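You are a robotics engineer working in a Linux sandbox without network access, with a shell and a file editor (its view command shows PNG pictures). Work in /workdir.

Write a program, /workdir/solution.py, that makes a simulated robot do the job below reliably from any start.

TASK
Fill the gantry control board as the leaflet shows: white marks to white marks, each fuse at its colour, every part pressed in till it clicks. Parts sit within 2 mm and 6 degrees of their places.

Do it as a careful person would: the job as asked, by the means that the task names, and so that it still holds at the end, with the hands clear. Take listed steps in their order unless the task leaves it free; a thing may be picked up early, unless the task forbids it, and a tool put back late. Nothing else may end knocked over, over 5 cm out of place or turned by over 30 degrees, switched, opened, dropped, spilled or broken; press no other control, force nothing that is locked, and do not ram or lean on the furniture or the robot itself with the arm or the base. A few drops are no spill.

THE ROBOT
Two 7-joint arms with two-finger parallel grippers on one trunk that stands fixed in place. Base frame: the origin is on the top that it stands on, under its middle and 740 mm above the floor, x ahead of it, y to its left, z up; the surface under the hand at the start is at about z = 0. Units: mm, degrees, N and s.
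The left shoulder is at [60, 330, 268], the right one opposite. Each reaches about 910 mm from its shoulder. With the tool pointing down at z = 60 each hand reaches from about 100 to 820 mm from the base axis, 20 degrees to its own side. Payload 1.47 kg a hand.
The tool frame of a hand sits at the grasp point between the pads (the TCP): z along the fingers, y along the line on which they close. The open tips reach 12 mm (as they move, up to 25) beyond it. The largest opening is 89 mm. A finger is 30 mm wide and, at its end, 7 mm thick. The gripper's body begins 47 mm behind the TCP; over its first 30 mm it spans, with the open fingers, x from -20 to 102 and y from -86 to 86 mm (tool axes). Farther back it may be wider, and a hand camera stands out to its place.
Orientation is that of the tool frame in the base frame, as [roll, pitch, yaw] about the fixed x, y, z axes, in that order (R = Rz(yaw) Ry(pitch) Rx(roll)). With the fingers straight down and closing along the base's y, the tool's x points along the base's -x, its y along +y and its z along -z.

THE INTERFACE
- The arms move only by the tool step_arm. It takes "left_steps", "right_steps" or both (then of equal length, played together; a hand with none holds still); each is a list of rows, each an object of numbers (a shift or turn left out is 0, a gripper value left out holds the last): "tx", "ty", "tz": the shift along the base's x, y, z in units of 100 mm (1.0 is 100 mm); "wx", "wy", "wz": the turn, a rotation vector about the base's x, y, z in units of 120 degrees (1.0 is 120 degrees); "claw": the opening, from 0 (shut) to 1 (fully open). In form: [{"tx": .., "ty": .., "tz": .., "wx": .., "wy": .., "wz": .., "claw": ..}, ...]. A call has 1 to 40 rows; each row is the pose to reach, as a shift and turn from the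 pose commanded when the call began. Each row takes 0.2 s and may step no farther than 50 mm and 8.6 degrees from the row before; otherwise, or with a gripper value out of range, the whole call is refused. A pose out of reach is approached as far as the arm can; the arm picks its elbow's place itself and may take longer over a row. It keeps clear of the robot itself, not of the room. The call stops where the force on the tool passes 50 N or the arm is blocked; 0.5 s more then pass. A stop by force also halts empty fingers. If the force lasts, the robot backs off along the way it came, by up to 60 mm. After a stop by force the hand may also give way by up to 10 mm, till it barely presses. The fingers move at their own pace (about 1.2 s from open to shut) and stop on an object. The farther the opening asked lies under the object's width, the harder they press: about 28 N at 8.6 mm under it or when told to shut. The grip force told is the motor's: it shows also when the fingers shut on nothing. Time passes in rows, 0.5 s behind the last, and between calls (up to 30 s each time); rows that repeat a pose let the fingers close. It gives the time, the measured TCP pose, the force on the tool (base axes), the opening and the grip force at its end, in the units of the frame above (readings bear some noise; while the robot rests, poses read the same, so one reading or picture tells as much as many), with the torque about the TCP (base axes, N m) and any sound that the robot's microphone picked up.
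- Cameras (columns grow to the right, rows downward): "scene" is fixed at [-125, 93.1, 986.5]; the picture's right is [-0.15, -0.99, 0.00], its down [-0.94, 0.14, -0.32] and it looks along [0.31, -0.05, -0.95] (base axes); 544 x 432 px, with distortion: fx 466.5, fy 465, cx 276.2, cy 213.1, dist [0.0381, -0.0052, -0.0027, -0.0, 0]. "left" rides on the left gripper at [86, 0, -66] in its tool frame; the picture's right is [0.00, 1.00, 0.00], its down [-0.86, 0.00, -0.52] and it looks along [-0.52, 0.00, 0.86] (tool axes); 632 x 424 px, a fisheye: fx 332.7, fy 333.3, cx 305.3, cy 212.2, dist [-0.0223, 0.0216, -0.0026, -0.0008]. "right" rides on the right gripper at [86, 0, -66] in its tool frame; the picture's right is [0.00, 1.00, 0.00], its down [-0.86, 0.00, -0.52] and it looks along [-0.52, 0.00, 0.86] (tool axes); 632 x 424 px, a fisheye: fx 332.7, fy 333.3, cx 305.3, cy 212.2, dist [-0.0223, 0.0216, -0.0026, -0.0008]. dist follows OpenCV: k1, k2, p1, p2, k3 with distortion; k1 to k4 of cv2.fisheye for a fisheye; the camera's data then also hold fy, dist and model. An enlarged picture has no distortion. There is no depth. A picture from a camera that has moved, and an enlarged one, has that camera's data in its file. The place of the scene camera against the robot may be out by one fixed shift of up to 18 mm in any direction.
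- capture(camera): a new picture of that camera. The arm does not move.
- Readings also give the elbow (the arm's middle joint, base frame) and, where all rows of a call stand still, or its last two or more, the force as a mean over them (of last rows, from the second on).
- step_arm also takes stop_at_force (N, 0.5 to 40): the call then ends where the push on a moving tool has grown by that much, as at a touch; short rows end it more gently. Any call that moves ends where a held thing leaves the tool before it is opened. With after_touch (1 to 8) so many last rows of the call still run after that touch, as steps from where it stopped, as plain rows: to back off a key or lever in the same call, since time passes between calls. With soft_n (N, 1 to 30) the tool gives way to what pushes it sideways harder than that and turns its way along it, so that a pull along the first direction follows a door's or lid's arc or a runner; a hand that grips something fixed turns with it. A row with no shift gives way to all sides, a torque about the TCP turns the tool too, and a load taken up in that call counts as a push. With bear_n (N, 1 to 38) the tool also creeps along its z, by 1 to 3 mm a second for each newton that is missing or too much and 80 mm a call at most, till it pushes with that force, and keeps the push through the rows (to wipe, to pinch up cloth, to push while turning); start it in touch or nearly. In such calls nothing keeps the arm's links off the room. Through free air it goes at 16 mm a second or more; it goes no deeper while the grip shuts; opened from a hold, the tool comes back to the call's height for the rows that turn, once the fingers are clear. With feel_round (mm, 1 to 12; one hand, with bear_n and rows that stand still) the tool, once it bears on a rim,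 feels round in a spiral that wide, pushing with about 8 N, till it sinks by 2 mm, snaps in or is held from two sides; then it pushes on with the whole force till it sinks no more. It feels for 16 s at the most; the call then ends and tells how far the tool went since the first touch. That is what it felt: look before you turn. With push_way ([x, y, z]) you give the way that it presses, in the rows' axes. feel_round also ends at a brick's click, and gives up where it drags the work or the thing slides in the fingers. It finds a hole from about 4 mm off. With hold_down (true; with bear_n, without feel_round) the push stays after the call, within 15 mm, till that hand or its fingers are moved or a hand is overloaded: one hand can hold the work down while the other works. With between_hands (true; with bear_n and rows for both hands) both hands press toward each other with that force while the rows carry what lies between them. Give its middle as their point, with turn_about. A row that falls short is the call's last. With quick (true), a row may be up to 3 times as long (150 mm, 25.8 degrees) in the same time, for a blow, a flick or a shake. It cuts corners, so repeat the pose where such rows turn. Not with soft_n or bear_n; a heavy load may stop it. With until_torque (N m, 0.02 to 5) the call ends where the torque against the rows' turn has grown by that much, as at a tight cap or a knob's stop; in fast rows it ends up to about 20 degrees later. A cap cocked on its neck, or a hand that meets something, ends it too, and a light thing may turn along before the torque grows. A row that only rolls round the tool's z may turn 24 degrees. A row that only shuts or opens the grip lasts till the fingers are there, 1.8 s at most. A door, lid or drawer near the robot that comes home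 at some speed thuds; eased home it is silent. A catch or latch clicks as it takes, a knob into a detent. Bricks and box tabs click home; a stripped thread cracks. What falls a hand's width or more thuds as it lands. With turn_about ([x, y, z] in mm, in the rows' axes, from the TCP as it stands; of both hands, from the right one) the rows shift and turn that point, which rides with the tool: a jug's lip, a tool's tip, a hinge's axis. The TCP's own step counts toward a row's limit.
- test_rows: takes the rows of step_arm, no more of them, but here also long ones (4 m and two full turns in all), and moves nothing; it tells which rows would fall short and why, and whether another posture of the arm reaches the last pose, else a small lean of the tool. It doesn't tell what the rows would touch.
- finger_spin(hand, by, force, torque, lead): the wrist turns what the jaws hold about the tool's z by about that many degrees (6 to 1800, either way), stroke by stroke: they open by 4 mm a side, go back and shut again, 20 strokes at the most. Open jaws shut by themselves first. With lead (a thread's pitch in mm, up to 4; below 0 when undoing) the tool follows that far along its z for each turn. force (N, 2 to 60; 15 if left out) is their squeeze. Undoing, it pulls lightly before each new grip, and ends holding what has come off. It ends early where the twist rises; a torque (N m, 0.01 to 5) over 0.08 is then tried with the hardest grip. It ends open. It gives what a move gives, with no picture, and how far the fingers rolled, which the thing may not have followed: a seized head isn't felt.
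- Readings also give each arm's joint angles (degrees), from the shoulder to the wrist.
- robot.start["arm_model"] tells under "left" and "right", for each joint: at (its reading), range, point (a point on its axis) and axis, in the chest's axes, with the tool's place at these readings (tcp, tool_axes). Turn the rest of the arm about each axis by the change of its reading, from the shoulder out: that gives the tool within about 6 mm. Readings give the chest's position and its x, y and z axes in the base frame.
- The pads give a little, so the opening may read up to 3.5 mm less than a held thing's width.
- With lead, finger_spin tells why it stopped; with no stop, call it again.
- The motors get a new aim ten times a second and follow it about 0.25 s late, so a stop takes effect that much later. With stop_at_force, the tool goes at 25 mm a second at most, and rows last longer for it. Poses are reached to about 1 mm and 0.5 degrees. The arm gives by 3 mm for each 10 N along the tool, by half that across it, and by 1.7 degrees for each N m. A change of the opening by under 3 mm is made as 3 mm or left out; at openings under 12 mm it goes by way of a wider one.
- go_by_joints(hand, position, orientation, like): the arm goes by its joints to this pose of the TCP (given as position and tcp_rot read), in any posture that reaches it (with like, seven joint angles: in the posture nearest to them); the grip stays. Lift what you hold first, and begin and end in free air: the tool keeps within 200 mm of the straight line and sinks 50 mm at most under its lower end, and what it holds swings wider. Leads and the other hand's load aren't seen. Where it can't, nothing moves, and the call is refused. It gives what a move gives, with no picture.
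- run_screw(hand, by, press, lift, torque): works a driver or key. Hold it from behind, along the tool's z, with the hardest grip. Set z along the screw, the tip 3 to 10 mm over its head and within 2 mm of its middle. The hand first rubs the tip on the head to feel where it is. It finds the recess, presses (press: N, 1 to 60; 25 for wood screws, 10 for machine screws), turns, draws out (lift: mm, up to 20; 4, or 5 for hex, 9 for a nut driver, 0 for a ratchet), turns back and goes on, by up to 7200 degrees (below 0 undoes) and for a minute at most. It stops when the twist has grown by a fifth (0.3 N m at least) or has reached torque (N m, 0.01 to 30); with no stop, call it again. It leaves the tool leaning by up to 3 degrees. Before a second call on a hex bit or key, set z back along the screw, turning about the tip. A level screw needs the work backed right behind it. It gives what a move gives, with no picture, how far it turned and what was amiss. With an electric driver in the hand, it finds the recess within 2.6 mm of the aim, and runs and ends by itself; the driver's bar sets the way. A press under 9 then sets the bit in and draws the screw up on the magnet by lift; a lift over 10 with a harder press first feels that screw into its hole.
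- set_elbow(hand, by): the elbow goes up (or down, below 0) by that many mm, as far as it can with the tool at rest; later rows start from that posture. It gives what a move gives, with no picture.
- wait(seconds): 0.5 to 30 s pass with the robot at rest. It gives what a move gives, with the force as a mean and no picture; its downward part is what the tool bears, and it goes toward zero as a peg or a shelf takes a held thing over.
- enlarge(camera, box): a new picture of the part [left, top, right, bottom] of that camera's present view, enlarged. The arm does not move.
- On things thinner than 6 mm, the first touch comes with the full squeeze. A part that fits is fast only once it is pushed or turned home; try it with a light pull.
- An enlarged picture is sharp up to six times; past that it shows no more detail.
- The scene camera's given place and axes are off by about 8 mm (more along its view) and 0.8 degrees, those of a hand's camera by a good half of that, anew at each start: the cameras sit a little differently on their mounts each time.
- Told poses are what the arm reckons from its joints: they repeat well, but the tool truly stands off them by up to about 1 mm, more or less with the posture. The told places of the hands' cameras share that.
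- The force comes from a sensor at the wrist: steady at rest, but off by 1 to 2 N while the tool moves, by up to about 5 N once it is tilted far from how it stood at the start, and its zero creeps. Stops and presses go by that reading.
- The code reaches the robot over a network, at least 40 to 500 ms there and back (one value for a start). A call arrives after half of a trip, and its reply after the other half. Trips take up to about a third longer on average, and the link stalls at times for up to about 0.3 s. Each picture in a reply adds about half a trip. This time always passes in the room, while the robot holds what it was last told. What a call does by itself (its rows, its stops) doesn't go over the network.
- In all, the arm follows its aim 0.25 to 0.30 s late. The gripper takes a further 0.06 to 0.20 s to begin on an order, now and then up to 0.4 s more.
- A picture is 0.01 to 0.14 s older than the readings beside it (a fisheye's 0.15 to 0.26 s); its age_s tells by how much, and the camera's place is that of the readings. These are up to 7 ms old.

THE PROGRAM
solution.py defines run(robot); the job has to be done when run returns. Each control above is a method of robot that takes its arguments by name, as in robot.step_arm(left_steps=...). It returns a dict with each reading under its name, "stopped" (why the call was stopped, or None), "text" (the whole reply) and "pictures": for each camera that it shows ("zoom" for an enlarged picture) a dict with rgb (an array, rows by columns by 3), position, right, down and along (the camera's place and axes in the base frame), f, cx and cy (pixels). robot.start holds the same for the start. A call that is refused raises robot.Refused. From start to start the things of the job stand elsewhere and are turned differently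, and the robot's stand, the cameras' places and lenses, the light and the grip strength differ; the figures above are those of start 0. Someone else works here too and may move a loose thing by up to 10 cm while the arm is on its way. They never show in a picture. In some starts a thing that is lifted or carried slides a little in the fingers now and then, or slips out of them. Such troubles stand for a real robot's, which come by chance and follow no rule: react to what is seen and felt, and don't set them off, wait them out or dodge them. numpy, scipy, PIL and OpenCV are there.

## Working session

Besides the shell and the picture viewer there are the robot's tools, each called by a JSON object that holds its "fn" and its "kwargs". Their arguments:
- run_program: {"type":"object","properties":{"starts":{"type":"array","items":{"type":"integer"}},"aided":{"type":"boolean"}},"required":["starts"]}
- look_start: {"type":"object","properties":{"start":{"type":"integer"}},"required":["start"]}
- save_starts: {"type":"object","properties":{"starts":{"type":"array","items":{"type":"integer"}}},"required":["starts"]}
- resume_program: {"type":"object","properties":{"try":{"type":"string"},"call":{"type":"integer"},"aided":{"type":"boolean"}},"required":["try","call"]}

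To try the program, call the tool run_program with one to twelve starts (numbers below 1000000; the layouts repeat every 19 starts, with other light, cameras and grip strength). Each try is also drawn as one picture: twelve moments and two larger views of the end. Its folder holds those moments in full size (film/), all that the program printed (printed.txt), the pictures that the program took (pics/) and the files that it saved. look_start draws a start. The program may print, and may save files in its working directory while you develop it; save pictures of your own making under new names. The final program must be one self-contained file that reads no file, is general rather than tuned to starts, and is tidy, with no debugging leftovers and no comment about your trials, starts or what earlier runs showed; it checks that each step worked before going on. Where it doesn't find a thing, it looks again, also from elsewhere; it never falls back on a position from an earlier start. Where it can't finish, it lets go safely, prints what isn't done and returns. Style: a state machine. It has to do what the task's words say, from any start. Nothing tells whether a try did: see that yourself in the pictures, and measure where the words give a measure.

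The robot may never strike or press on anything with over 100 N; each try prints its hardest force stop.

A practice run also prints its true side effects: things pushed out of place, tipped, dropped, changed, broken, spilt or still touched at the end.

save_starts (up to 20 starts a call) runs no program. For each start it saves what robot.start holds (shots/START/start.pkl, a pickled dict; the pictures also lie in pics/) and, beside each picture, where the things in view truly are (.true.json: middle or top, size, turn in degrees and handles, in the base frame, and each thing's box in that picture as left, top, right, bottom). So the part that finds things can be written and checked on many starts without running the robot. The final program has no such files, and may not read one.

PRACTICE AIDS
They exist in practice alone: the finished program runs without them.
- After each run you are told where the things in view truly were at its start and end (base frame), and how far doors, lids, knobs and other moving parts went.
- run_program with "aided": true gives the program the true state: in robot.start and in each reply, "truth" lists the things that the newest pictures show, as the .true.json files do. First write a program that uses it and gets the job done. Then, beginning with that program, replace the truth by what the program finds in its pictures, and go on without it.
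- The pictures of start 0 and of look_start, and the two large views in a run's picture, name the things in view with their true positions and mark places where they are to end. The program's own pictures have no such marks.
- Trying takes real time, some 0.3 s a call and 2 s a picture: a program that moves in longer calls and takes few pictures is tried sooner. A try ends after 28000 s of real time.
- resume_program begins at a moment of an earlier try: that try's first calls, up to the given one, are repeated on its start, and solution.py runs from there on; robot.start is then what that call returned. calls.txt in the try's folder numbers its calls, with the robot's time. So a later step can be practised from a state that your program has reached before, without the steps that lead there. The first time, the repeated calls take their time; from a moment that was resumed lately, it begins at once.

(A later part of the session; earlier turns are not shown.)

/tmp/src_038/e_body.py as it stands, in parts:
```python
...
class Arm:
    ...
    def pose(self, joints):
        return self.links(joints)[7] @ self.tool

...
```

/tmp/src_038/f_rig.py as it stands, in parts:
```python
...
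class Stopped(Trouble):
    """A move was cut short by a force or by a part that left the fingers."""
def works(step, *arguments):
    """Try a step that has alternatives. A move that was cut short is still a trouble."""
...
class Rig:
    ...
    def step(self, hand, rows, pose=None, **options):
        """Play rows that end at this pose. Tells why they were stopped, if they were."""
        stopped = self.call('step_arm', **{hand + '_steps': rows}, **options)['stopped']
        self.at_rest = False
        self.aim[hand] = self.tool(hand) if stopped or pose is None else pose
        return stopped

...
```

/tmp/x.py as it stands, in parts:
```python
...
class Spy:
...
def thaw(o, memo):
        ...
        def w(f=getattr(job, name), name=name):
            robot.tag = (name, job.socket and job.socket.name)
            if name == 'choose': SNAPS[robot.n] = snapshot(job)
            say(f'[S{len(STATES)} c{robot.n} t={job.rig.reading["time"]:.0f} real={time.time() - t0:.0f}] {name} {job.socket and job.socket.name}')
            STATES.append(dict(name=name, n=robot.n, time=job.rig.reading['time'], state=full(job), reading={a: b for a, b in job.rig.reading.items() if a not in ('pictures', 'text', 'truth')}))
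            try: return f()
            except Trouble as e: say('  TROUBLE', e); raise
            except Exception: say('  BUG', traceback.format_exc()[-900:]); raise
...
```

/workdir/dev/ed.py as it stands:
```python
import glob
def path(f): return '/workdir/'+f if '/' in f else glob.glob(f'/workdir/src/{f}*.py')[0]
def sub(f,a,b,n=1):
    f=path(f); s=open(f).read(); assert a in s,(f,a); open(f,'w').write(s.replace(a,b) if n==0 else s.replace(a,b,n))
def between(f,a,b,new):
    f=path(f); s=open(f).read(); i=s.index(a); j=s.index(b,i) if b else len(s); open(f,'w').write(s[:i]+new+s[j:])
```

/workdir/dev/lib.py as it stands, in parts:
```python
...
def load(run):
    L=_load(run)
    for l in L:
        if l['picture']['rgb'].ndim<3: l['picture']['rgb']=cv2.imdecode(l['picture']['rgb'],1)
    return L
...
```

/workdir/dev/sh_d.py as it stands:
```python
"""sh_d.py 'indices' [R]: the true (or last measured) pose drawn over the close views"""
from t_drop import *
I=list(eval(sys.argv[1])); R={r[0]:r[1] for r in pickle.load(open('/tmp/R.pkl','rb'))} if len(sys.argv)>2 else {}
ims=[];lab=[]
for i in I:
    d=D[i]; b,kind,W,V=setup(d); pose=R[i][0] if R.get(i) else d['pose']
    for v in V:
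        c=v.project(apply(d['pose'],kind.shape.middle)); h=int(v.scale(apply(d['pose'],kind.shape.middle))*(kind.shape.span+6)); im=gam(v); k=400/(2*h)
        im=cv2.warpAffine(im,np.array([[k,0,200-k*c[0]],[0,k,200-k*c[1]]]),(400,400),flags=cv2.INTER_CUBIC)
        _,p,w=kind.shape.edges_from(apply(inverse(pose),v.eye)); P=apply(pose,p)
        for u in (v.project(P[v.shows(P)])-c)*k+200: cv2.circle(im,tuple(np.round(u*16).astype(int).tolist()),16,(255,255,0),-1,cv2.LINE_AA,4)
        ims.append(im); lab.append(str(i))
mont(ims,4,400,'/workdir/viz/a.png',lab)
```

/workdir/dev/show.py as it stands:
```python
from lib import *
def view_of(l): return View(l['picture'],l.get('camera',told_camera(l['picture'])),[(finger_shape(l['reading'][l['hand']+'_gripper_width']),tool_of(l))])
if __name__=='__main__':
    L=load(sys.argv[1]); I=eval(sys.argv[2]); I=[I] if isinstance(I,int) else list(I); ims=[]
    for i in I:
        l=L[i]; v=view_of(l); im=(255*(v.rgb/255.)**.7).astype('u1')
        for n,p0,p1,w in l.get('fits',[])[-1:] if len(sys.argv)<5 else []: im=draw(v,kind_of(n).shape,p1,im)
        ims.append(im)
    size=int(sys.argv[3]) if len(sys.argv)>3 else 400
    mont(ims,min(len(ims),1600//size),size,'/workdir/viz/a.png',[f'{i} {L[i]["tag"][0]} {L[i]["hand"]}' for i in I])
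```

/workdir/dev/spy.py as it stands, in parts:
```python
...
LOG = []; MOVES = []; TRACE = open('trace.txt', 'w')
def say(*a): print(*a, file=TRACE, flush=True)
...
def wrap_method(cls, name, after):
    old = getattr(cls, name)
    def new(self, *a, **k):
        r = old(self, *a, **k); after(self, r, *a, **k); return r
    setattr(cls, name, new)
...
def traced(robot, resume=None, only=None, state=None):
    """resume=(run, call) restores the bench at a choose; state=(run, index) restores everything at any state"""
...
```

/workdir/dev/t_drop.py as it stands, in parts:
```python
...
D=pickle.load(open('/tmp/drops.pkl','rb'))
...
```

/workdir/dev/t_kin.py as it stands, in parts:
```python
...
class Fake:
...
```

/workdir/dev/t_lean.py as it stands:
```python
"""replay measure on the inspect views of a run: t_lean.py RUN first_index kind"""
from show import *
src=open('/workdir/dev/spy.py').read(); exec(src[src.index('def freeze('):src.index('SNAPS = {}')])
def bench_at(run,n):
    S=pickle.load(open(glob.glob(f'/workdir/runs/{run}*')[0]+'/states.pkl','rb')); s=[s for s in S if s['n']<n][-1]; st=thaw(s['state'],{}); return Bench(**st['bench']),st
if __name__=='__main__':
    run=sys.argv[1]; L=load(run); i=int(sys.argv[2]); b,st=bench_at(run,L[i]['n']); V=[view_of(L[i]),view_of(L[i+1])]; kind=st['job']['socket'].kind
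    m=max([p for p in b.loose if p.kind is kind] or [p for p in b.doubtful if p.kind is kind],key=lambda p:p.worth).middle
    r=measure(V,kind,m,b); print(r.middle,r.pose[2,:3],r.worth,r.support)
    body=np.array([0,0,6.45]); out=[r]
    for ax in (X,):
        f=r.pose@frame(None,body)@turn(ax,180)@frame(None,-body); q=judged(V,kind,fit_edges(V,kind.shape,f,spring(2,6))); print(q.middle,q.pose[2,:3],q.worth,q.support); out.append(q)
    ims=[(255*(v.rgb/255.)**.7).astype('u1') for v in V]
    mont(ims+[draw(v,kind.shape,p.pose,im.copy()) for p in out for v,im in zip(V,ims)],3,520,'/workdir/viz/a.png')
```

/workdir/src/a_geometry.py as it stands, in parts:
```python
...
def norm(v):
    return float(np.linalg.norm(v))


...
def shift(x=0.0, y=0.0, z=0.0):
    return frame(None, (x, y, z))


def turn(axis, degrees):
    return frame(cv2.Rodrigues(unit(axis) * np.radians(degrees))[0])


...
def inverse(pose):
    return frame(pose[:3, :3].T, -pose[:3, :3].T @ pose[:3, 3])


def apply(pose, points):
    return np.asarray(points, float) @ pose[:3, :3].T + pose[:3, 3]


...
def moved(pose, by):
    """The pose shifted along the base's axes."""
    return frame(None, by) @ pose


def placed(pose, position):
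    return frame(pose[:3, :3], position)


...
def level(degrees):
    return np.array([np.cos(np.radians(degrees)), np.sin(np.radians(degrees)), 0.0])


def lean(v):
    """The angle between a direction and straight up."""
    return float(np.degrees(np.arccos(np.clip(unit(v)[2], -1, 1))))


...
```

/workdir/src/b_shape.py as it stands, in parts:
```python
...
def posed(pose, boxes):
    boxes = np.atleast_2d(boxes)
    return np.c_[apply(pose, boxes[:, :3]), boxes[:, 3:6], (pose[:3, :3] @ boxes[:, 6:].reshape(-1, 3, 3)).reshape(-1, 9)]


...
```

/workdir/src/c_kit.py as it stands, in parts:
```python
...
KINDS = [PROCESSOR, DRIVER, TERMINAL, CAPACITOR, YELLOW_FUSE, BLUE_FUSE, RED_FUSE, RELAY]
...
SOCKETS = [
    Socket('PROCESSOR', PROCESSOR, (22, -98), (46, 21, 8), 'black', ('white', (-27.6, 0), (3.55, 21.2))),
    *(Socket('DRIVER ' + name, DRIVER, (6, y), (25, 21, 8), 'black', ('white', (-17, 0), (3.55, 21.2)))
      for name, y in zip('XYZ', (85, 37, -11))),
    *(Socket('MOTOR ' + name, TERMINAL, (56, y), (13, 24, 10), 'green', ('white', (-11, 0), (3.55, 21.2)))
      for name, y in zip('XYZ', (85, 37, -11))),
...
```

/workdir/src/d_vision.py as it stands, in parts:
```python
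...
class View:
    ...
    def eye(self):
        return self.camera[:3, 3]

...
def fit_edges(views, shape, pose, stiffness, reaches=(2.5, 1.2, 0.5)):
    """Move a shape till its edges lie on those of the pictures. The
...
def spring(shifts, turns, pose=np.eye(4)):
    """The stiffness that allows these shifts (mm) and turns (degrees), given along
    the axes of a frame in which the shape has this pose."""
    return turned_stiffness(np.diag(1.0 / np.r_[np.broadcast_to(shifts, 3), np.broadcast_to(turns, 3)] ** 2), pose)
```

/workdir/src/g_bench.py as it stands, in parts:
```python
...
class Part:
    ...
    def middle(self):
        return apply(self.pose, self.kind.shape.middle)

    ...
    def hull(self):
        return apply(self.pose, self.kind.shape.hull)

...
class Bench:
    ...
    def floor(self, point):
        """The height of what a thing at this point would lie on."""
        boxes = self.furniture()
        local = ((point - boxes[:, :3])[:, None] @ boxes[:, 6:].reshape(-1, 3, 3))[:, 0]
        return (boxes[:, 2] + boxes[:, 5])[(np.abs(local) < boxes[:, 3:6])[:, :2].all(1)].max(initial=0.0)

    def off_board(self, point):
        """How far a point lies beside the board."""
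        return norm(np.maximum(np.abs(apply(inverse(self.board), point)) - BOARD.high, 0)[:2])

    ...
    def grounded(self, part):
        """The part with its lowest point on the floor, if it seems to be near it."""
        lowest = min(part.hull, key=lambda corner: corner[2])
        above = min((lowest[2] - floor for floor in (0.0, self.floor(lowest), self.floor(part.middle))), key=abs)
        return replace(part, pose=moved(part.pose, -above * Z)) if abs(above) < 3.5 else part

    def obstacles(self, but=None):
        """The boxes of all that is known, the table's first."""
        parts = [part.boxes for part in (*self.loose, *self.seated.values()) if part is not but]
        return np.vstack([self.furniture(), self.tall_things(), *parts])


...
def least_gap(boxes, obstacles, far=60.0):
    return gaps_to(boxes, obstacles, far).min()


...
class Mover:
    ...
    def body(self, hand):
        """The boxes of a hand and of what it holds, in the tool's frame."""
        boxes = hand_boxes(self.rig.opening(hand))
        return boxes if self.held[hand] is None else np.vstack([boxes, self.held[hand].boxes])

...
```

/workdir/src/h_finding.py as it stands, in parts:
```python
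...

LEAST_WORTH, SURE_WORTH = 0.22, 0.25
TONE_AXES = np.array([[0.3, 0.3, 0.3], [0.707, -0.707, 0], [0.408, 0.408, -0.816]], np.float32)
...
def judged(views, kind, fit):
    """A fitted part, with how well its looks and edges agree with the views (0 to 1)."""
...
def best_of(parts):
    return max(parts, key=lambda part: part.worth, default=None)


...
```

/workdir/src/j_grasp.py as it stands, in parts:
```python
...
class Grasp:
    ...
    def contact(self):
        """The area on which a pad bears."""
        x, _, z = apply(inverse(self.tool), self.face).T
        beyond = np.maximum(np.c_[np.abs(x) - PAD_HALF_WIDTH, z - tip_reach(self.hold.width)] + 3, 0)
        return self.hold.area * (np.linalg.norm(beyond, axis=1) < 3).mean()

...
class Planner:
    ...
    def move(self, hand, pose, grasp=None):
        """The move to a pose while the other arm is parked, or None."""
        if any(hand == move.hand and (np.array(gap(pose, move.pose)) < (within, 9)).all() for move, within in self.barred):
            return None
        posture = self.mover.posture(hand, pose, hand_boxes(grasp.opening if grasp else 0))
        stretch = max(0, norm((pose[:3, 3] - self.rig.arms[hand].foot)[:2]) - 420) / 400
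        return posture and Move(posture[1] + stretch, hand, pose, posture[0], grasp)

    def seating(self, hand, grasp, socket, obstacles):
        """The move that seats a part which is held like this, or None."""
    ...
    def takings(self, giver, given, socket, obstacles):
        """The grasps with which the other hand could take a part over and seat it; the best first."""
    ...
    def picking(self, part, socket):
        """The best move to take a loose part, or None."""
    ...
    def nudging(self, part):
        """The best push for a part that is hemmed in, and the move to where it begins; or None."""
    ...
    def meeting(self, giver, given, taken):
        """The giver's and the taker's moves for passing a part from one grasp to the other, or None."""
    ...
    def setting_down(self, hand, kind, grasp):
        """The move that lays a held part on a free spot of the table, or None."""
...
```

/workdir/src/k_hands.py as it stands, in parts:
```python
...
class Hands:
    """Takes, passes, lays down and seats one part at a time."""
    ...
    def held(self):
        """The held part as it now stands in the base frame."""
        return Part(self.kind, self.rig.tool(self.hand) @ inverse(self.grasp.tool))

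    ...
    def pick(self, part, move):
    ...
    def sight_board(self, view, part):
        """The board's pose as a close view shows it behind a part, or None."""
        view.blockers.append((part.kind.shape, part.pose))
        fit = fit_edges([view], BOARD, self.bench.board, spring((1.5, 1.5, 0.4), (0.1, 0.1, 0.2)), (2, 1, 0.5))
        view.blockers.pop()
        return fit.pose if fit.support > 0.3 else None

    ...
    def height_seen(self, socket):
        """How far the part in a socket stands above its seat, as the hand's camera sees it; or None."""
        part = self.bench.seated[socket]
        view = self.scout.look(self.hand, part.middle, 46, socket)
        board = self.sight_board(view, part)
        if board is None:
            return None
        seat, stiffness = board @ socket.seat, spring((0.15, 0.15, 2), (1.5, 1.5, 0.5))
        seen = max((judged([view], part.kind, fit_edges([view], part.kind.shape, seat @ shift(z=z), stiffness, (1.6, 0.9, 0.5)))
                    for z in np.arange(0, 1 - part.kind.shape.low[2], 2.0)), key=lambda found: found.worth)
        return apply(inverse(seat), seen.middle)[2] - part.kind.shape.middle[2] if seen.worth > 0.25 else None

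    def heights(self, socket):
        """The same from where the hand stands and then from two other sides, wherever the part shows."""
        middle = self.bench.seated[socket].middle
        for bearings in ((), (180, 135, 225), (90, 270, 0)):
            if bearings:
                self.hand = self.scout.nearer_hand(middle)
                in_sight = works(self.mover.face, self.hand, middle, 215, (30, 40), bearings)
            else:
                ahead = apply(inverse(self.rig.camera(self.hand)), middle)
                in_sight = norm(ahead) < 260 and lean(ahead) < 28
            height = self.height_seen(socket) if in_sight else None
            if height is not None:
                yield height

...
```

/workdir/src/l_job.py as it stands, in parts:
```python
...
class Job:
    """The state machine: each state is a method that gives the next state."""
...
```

```bash
cd /workdir/dev; export OMP_NUM_THREADS=1 OPENBLAS_NUM_THREADS=1; sed -n 1,40p t_kin.py; cat > t_dplan.py <<'E'
"""plans from the true poses of dropped parts, through nudges and lay-downs"""
from t_drop import *
import t_kin
from t_plan import desc
for _n in ('Job','Part','Bench','KINDS','SOCKETS'): globals()[_n]=getattr(t_kin,_n)
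def one(i):
    d=D[i]; r=t_kin.Fake(int(d['run'].split('start')[1])%19); job=Job(r); b=job.bench; vars(b).update(thaw(d['bench'],{})); P=job.planner
    kind=next(k for k in KINDS if k.name==d['kind']); so=next(s for s in SOCKETS if s.name==d['socket']); t0=time.process_time()
    for p in b.loose:
        if p.worth<0: p.pose=min((e for e in D[:i] if e['run']==d['run'] and e['kind']==p.kind.name),key=lambda e:norm(np.array(e['truth']['centre'])-p.middle))['pose']
    b.loose=[p for p in b.loose if b.off_board(p.middle)>10 and norm((p.middle-d['truth']['centre'])[:2])>30]
    part=b.grounded(Part(kind,d['pose'])); b.loose.append(part); line=f'{i:3} {kind.name:14} tilt {d["truth"]["tilt"]:3} z {part.middle[2]:3.0f} off {b.off_board(part.middle):3.0f}:'
    for count in range(6):
        m=P.picking(part,so)
        if not m:
            q=P.nudging(part)
            if not q: line+=' NO NUDGE'; break
            line+=f' nudge{norm(q[0].way):.0f}'; part.pose=moved(part.pose,q[0].way*(1-1.2/norm(q[0].way)))
            if b.off_board(part.middle)>5: part.pose=moved(part.pose,(b.floor(part.middle)+.3-part.hull[:,2].min())*Z)
            continue
        g=m.grasp; line+=f' pick[h{g.hold.axis} w{g.hold.width} A{g.contact():.0f} +{g.opening-g.hold.width:.0f} c{m.cost:.0f}]'; ob=b.obstacles(part)
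        if P.seating(m.hand,g,so,ob): line+=' seat'; break
        b.loose.remove(part); T=P.takings(m.hand,g,so,ob)
        if any(P.meeting(m.hand,g,t) for t in T[:2]): line+=' pass seat'; break
        s=P.setting_down(m.hand,kind,g)
        if not s: line+=' NO DOWN'; break
        part=Part(kind,s.pose@inverse(g.tool)); b.loose.append(part); line+=f' down[t{lean(part.pose[:3,2]):.0f}{" takings" if T else ""}]'
    else: line+=' STUCK'
    return line+f' {time.process_time()-t0:.0f}s'
if __name__=='__main__':
    import multiprocessing as mp
    for s in mp.Pool(2).imap(one,list(eval(sys.argv[1]))): print(s,flush=True)
E
timeout 575 python t_dplan.py 'range(120)' > /tmp/o.txt 2>&1; wc -l /tmp/o.txt; grep -E "nudge|down|NO|STUCK|Error|line" /tmp/o.txt; grep -cE "pass seat" /tmp/o.txt
```

```text
"""the whole job on a kinematic stand-in for the robot, with true places instead of vision"""
from lib import *
import traceback
def true_bench(s):
    T=truth(s); N={t['name']:t for t in T}
    off=np.array(N['white puzzle piece']['centre'][:2])-(380,-368) if 'white puzzle piece' in N else np.array(N['dark output flange']['centre'][:2])-(302,550)
    board=shift(*(off+(295,40))); h=N['pink parts holder']
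    holder=shift(*h['centre'][:2])@turn(Z,h['yaw']+90)
    if 'control board leaflet' in N: l=N['control board leaflet']; leaflet=shift(*l['centre'][:2])@turn(Z,wrap(2*(l['yaw']+90))/2)@shift(-96)
    else: leaflet=board@shift(185,0)
    parts=[]
    for k,t in true_parts(s):
        R=turn(Z,t['yaw']+90)
        if t['tilt']>45: R=R@(turn(X,90) if 'fuse' in k.name else turn(Y,90))
        p=about_middle(k.shape,R,t['centre']); low=apply(p,k.shape.hull)[:,2].min(); f=max(t['foot_top_z'][0],0)
        parts.append(Part(k,moved(p,(f-low)*Z),.9))
    return board,leaflet,holder,parts
class Eye:
    def __init__(s,e): s.eye=e
class Fake:
    class Refused(Exception): pass
    def __init__(s,n):
        s.start=pickle.load(open(f'/workdir/shots/{n}/start.pkl','rb')); s.arms={h:Arm(h,s.start) for h in HANDS}
        s.j={h:np.array(s.start[h+'_joint angles'],float) for h in HANDS}; s.w={h:88. for h in HANDS}; s.t=0; s.job=None; s.worst={}
        s.p={h:s.arms[h].pose(s.j[h]) for h in HANDS}
    def reply(s):
        r={'stopped':None,'time':s.t}
        for h in HANDS:
            a=pose_arguments(s.p[h]); r.update({h+'_position':a['position'],h+'_tcp_rot':a['orientation'],h+'_joint angles':s.j[h].tolist(),h+'_gripper_width':s.w[h]})
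        return r
    def clear(s,h,j):
        m=s.job.mover; b=hand_boxes(s.w[h]); return min(m.room_between(h,j,b,s.j[OTHER[h]],hand_boxes(s.w[OTHER[h]]))+3,m.own_room(h,j,b)+13)
    def go_by_joints(s,hand,position,orientation,like):
        pose=frame(Rotation.from_euler('xyz',orientation,degrees=True).as_matrix(),position); j=s.arms[hand].solve(pose,like)
        if j is None: j=np.array(like) if gap(s.arms[hand].pose(like),pose)[0]<1 else None
        if j is None or min(s.clear(hand,x) for x in np.linspace(s.j[hand],j,12))<0: print('      refused',hand,np.round(position)); raise s.Refused('no way')
        s.t+=1+np.abs(j-s.j[hand]).max()/42; s.j[hand]=j; s.p[hand]=pose; return s.reply()
    def play(s,k):
        h='left' if 'left_steps' in k else 'right'; j=s.j[h]; pose=s.p[h]
        for row in k[h+'_steps']:
120 /tmp/o.txt
  5 yellow fuse    tilt  90 z  15 off   0: pick[h2 w19.85 A22 +9 c14] down[t90] pick[h0 w19 A17 +13 c7] pass seat 6s
 15 capacitor      tilt  90 z   9 off 123: pick[h2 w39 A36 +9 c17] down[t90] pick[h1 w18 A78 +13 c5] pass seat 24s
 16 yellow fuse    tilt  90 z   3 off  27: pick[h2 w19.85 A74 +9 c12] down[t90] pick[h0 w19 A17 +13 c7] pass seat 8s
 26 yellow fuse    tilt  90 z  15 off   0: nudge19 pick[h0 w19 A29 +9 c12] down[t90] pick[h0 w19 A18 +13 c7] pass seat 11s
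 30 driver         tilt  90 z  10 off  14: pick[h2 w22.8 A56 +9 c14] down[t90] pick[h0 w23 A40 +13 c6] pass seat 8s
 35 yellow fuse    tilt  90 z  15 off   0: nudge46 nudge7 nudge7 nudge7 nudge7 nudge7 STUCK 18s
 37 red fuse       tilt  90 z  15 off   0: nudge49 pick[h0 w19 A19 +13 c7] pass seat 5s
 43 terminal block tilt  90 z  23 off   0: pick[h2 w23.9 A73 +13 c12] down[t90] pick[h1 w22 A27 +13 c8] pass seat 11s
 45 yellow fuse    tilt  90 z  15 off   0: pick[h0 w19 A17 +6 c15] down[t91] pick[h0 w19 A19 +13 c7] pass seat 5s
 52 terminal block tilt  90 z  19 off   0: nudge70 nudge85 pick[h1 w22 A56 +13 c5] pass seat 12s
 56 blue fuse      tilt 112 z  18 off   0: pick[h0 w19 A32 +9 c14] down[t88] pick[h0 w19 A19 +13 c7] pass seat 5s
 57 red fuse       tilt  85 z   5 off  14: nudge58 pick[h0 w19 A11 +6 c11] pass seat 7s
 67 yellow fuse    tilt 114 z  19 off   0: pick[h0 w19 A45 +13 c10] down[t90] pick[h0 w19 A22 +13 c6] pass seat 5s
 69 red fuse       tilt  90 z  15 off   0: pick[h2 w19.85 A21 +6 c16] down[t90] pick[h0 w19 A18 +13 c7] pass seat 4s
 77 yellow fuse    tilt  90 z  10 off  95: pick[h1 w5.4 A52 +13 c11] down[t90] pick[h1 w5.4 A32 +13 c5] pass seat 7s
 91 red fuse       tilt  90 z  15 off   0: pick[h0 w19 A45 +9 c12] down[t91] pick[h0 w19 A19 +13 c7] pass seat 6s
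100 blue fuse      tilt  90 z   3 off 120: pick[h2 w19.85 A74 +13 c11] down[t90] pick[h0 w19 A17 +13 c7] pass seat 7s
107 yellow fuse    tilt  90 z   3 off  42: pick[h0 w19 A43 +13 c11] down[t89] pick[h0 w19 A18 +13 c7] pass seat 6s
108 blue fuse      tilt  90 z  15 off   0: pick[h0 w19 A18 +6 c15] down[t90] pick[h0 w19 A18 +13 c7] pass seat 5s
109 red fuse       tilt  92 z   6 off  15: pick[h2 w19.85 A52 +13 c12] down[t90] pick[h0 w19 A22 +13 c6] pass seat 7s
114 terminal block tilt  90 z   7 off 135: pick[h2 w23.9 A122 +13 c11] down[t90] pick[h1 w22 A56 +13 c5] pass seat 10s
116 yellow fuse    tilt  90 z  20 off   0: pick[h2 w19.85 A24 +6 c16] down[t90] pick[h2 w19.85 A78 +13 c11] down[t90] pick[h2 w19.85 A78 +13 c11] down[t90] pick[h2 w19.85 A78 +13 c11] down[t90] pick[h2 w19.85 A78 +13 c11] down[t90] pick[h2 w19.85 A78 +13 c11] down[t90] STUCK 29s
106
```

```bash
cd /workdir/dev; export OMP_NUM_THREADS=1 OPENBLAS_NUM_THREADS=1; sed -i 's/line+=f. down\[t{lean(part.pose\[:3,2\]):.0f}/line+=f'"'"' down[t{lean(part.pose[:3,2]):.0f} {part.middle.round()} {heading(part.pose[:3,2]):.0f}/; s/nudge{norm(q\[0\].way):.0f}/nudge{apply(inverse(b.board),part.middle).round()}{q[0].way[:2].round()}/' t_dplan.py; python t_dplan.py '[35,116,100,16]'; python sh_d.py '[35,116]'
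```

```text
 35 yellow fuse    tilt  90 z  15 off   0: nudge[-19.  84.  15.][ 0. 46.] nudge[-19. 129.   3.][7. 0.] nudge[-13. 129.   3.][7. 0.] nudge[ -7. 129.   3.][7. 0.] nudge[ -1. 129.   3.][7. 0.] nudge[  5. 129.   3.][7. 0.] STUCK 20s
116 yellow fuse    tilt  90 z  20 off   0: pick[h2 w19.85 A24 +6 c16] down[t90 [190.  83.   5.] 90] pick[h2 w19.85 A78 +13 c11] down[t90 [210. -37.   5.] 90] pick[h2 w19.85 A78 +13 c11] down[t90 [190.  83.   5.] 90] pick[h2 w19.85 A78 +13 c11] down[t90 [210. -37.   5.] 90] pick[h2 w19.85 A78 +13 c11] down[t90 [190.  83.   5.] 90] pick[h2 w19.85 A78 +13 c11] down[t90 [210. -37.   5.] 90] STUCK 28s
100 blue fuse      tilt  90 z   3 off 120: pick[h2 w19.85 A74 +13 c11] down[t90 [210. -97.   3.] 90] pick[h0 w19 A17 +13 c7] pass seat 7s
 16 yellow fuse    tilt  90 z   3 off  27: pick[h2 w19.85 A74 +9 c12] down[t90 [210. -37.   3.] 90] pick[h0 w19 A17 +13 c7] pass seat 7s
```

View /workdir/viz/a.png

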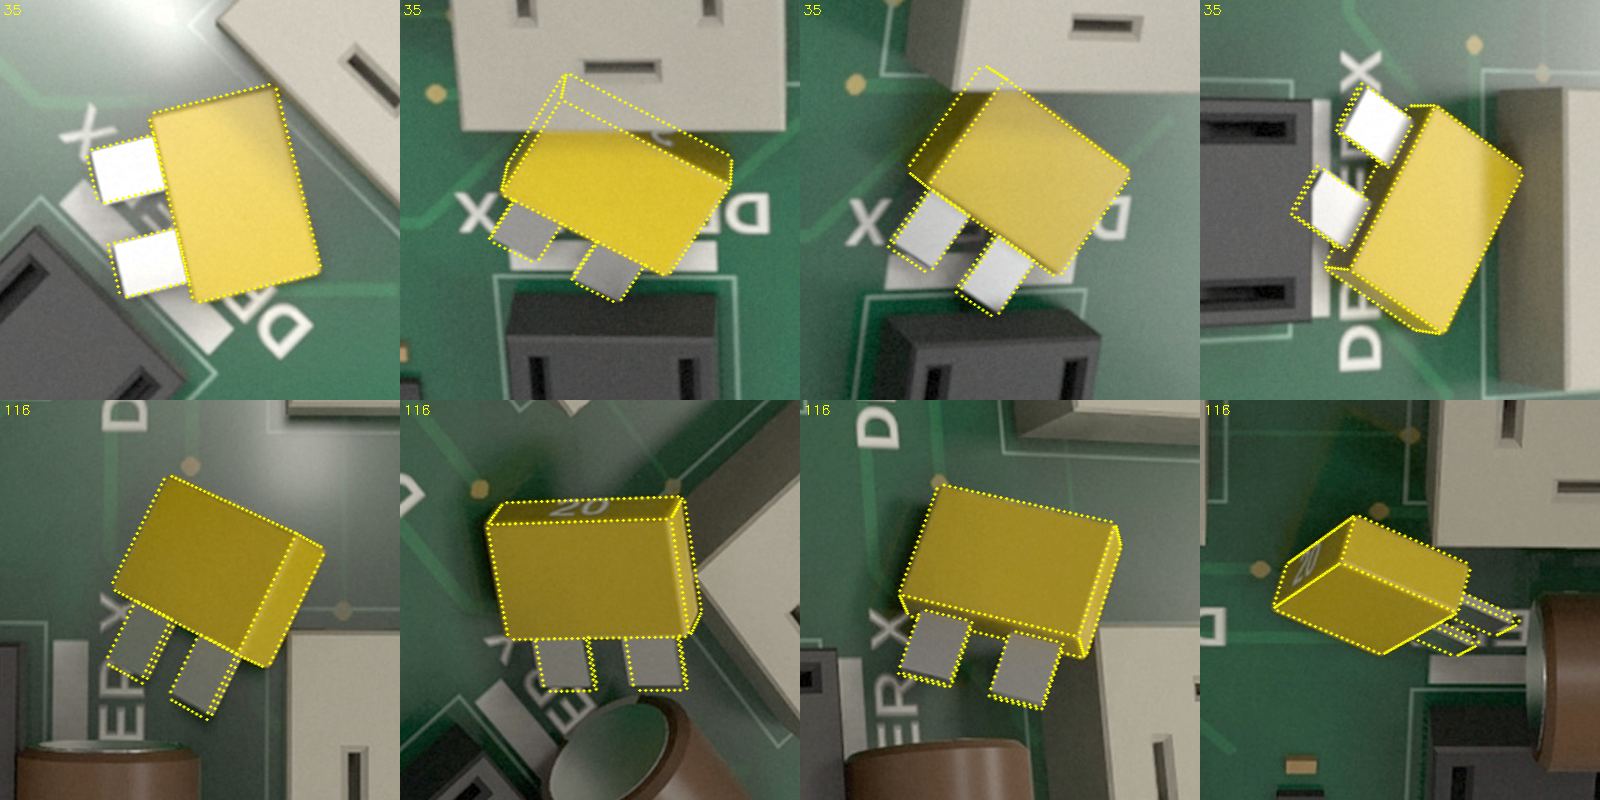

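```bash
cd /workdir/dev; export OMP_NUM_THREADS=1 OPENBLAS_NUM_THREADS=1; cat > t_seated.py <<'E'
"""height_seen and the way-round check on logged verify/review views"""
import os; os.environ['OMP_NUM_THREADS']=os.environ['OPENBLAS_NUM_THREADS']='1'
from t_lean import *
cv2.setNumThreads(1)
class Stub: pass
def one(run):
    L=load(run); out=[]
    for i,l in enumerate(L):
        if l['tag'][0]!='verify': continue
        b,st=bench_at(run,l['n']); so=st['job']['socket']; v=view_of(l); v.blockers+=[(p.kind.shape,p.pose) for s,p in b.seated.items() if s is not so]
        H=Hands.__new__(Hands); H.bench=b; part=b.seated[so]; board=H.sight_board(v,part)
        if board is None: out.append((run,i,so.name,'no board')); continue
        seat,stiffness=board@so.seat,spring((0.15,0.15,2),(1.5,1.5,0.5))
        f=lambda R:best_of(judged([v],part.kind,fit_edges([v],part.kind.shape,seat@R@shift(z=z),stiffness,(1.6,.9,.5))) for z in np.arange(0,1-part.kind.shape.low[2],2.))
        a,c=f(np.eye(4)),f(turn(Z,180))
        out.append((run,i,so.kind.name.split()[-1],round(float(a.worth),2),round(float(c.worth),2),round(float(apply(inverse(seat),a.middle)[2]-part.kind.shape.middle[2]),1),round(float(a.support),2)))
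    return out
if __name__=='__main__':
    import multiprocessing as mp,collections
    runs=[os.path.basename(r) for p in sys.argv[1:] for r in sorted(glob.glob(f'/workdir/runs/{p}*'))]
    R=[o for r in mp.Pool(2).map(one,runs,1) for o in r]; G=collections.defaultdict(list)
    for o in R: G[o[2]].append(o) if len(o)>4 else print(o)
    for k,v in sorted(G.items()):
        r=np.array([(o[4]+.02)/(o[3]+.02) for o in v]); w=np.array([o[3] for o in v])
        print(k,len(v),'worth',np.percentile(w,[0,10,50]).round(2),'flip ratio',np.percentile(r,[10,50,90,100]).round(2),'height',np.percentile([o[5] for o in v],[0,50,90,100]).round(1),[v[j] for j in np.argsort(w)[:3] if w[j]<.33])
E
timeout 570 python t_seated.py 037; cat t_follow.py
```

```text
block 62 worth [0.03 0.55 0.62] flip ratio [0.2  0.26 0.34 1.4 ] height [-0.6  0.4  0.6  7.3] [('037_start58', 55, 'block', 0.03, 0.05, 7.3, 0.37), ('037_start58', 54, 'block', 0.06, 0.08, 5.3, 0.35), ('037_start58', 53, 'block', 0.07, 0.06, -0.2, 0.34)]
capacitor 14 worth [0.08 0.17 0.61] flip ratio [0.77 0.81 0.87 0.9 ] height [-0.8  0.4  3.9  5. ] [('037_start74', 81, 'capacitor', 0.08, 0.07, 2.1, 0.16), ('037_start74', 80, 'capacitor', 0.14, 0.11, 5.0, 0.34), ('037_start74', 82, 'capacitor', 0.24, 0.12, 4.6, 0.49)]
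driver 52 worth [0.   0.53 0.59] flip ratio [0.54 0.59 0.73 1.  ] height [0.  0.6 0.8 1.5] [('037_start68', 211, 'driver', 0.0, 0.0, 0.0, 0.0), ('037_start74', 366, 'driver', 0.11, 0.11, 0.8, 0.65), ('037_start74', 217, 'driver', 0.22, 0.19, 0.7, 0.71)]
fuse 36 worth [0.54 0.58 0.68] flip ratio [1. 1. 1. 1.] height [0.  0.4 0.6 0.7] []
processor 13 worth [0.56 0.56 0.67] flip ratio [0.65 0.68 0.7  0.71] height [0.1 0.8 1.2 2.5] []
relay 23 worth [0.54 0.63 0.66] flip ratio [0.44 0.48 0.64 0.75] height [0.1 0.4 0.7 1.1] []
"""re-runs the in-hand fits of a run's log with the present models"""
from show import *
L=load(sys.argv[1]); I=list(eval(sys.argv[2])); ims=[]
for i in I:
    l=L[i]; v=view_of(l); n,p0,p1,w=l['fits'][0]; k=kind_of(n); part=Part(k,p0); tool=tool_of(l); t=time.time()
    if l['tag'][0]=='approach': r=followed(v,part,resting(part),[turn(Z,q+a) for q in (0,90,180,270) for a in range(-12,13,4)],7)
    else: r=followed(v,part,loose_in_roll(part,spring((1.5,.4,1.2),(.2,3,.2),inverse(tool)@p0)),[turn(tool[:3,1],a)@roll for a in range(-15,16,5) for roll in rolls_of(part)],5)
    print(i,n,f'{w:.2f} -> {r.worth:.2f}',apply(inverse(tool),r.middle),'was',apply(inverse(tool),Part(k,p1).middle),'from',apply(inverse(tool),part.middle),untwist(inverse(p0)@r.pose)[3:],f'{time.time()-t:.1f}s')
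    ims.append(draw(v,k.shape,r.pose))
mont(ims,min(4,len(ims)),400,'/workdir/viz/a.png',[str(i) for i in I])
```

```bash
cd /workdir/dev; python - <<'E'
from ed import *
between('k','        """How far the part in a socket stands above','        part = self.bench.seated[socket]','''        """How far the part in a socket stands above its seat, as the hand's
        camera sees it; None where it does not show, or not the right way round."""
''')
between('k',"        seen = max((judged([view], part.kind, fit_edges([view], part.kind.shape, seat @ shift(z=z)","    def heights(",'''        fits = [fit_edges([view], part.kind.shape, seat @ shift(z=z), stiffness, (1.6, 0.9, 0.5))
                for z in np.arange(0, 1 - part.kind.shape.low[2], 2.0)]
        seen = best_of(judged([view], part.kind, fit) for fit in fits)
        if seen.worth < 0.25 or righted(view, seen) is not seen:
            return None
        return apply(inverse(seat), seen.middle)[2] - part.kind.shape.middle[2]

''')
sub('h',"LEAST_WORTH, SURE_WORTH = 0.22, 0.25","LEAST_WORTH, SURE_WORTH = 0.22, 0.28")
E
cat >> spy.py <<'E'
_righted = righted
def righted(view, part):
    r = _righted(view, part)
    if r is not part: say(f'    RIGHTED#{len(LOG)-1} {part.kind.name} {part.worth:.2f}/{part.support:.2f} -> {r.worth:.2f}/{r.support:.2f}')
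    return r
_brief = lambda P: '; '.join(f'{p.kind.name[:6]} {p.middle.round().astype(int).tolist()} t{lean(p.pose[:3,2]):.0f} {p.worth:.2f}' for p in P)
wrap_method(Scout, 'take_stock', lambda s, r, *a: say(f'    stock#{len(LOG)-1}', _brief(s.bench.loose), '|| doubtful', _brief(sorted(s.bench.doubtful, key=lambda p: -p.worth)[:4])))
E
cat > x_stress.py <<'E'
RATE = 0.25
def run(robot):
    rng = np.random.default_rng(int(abs(np.sum(robot.start['pictures']['scene']['rgb'].astype(int)))) % 100000)
    _insert, tried = Job.insert, set()
    def insert(self):
        first = self.socket not in tried; tried.add(self.socket)
        if not first or rng.random() > RATE: return _insert(self)
        rig, b, H, mover = self.rig, self.bench, self.hands, self.mover; hand, move = H.hand, self.move
        over_board = rng.random() < 0.75
        for _ in range(30):
            spot = apply(b.board, (rng.uniform(-70, 75), rng.uniform(-110, 110), 0)) if over_board else np.r_[rng.uniform(150, 420), rng.uniform(-200, 300), 0]
            if not over_board and b.off_board(spot) < 10: continue
            pose = placed(turn(level(rng.uniform(0, 360)), rng.uniform(0, 15)) @ move.pose, spot + rng.uniform(95, 135) * Z)
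            posture = mover.posture(hand, pose, mover.body(hand))
            if posture and posture[1] < 4 and least_gap(posed(pose, mover.body(hand)), b.obstacles()) > 14 and works(mover.go, hand, pose, posture[0]): break
        way = level(rng.uniform(0, 360)) * rng.uniform(0, 10)
        rig.step(hand, [dict(tx=way[0] * i / 100, ty=way[1] * i / 100, claw=1.0) for i in range(1, 6)])
        say('    DROP', H.kind.name, H.held().middle)
        raise Stopped('injected drop')
    Job.insert = insert
    traced(robot)
E
cat x.sh sum.sh; ./x.sh x_stress; cd ..; timeout 300 python dev/t_kin.py 'range(2)' 2>&1 | tail -5
```

```text
#!/bin/sh
cd /workdir; cat dev/spy.py dev/$1.py > /tmp/x.py; dev/build.sh /tmp/x.py
#!/bin/sh
# sum.sh run-prefix: sounds, troubles and detours of each try
for r in /workdir/runs/$1*; do t=$r/trace.txt
echo "== $(basename $r) snaps $(grep -c snap $t) thud $(grep -c thud $t) pop $(grep -c '| pop\|, pop' $t) refused $(grep -c REFUSED $t) lay $(grep -c '] lay_down' $t) pass $(grep -c '] pass_over' $t) press $(grep -c '] press' $t) search $(grep -c '] search' $t) survey $(grep -c '] survey' $t) review $(grep -c '] review' $t) bears $(grep -c bear_n $t)"
grep "TROUBLE\|BUG" $t | cut -c1-200
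sed -n '/] review/,$p' $t | grep height | awk '{printf "%s ", ($2=="None"?"None":sprintf("%.1f",$2))} END {print ""}'
done
2877 solution.py
All parts are seated.
== 1: 13 done, robot 592 s, cpu 65 s
  stations 4+4 t=67
  RELAY A   relay     [327. 357.  17.] left cost 0.6 tilt 0 A394 +13 other j1 -20
  RELAY B   relay     [325. 470.  18.] left cost 0.2 tilt 0 A394 +13 other j1 -20
```

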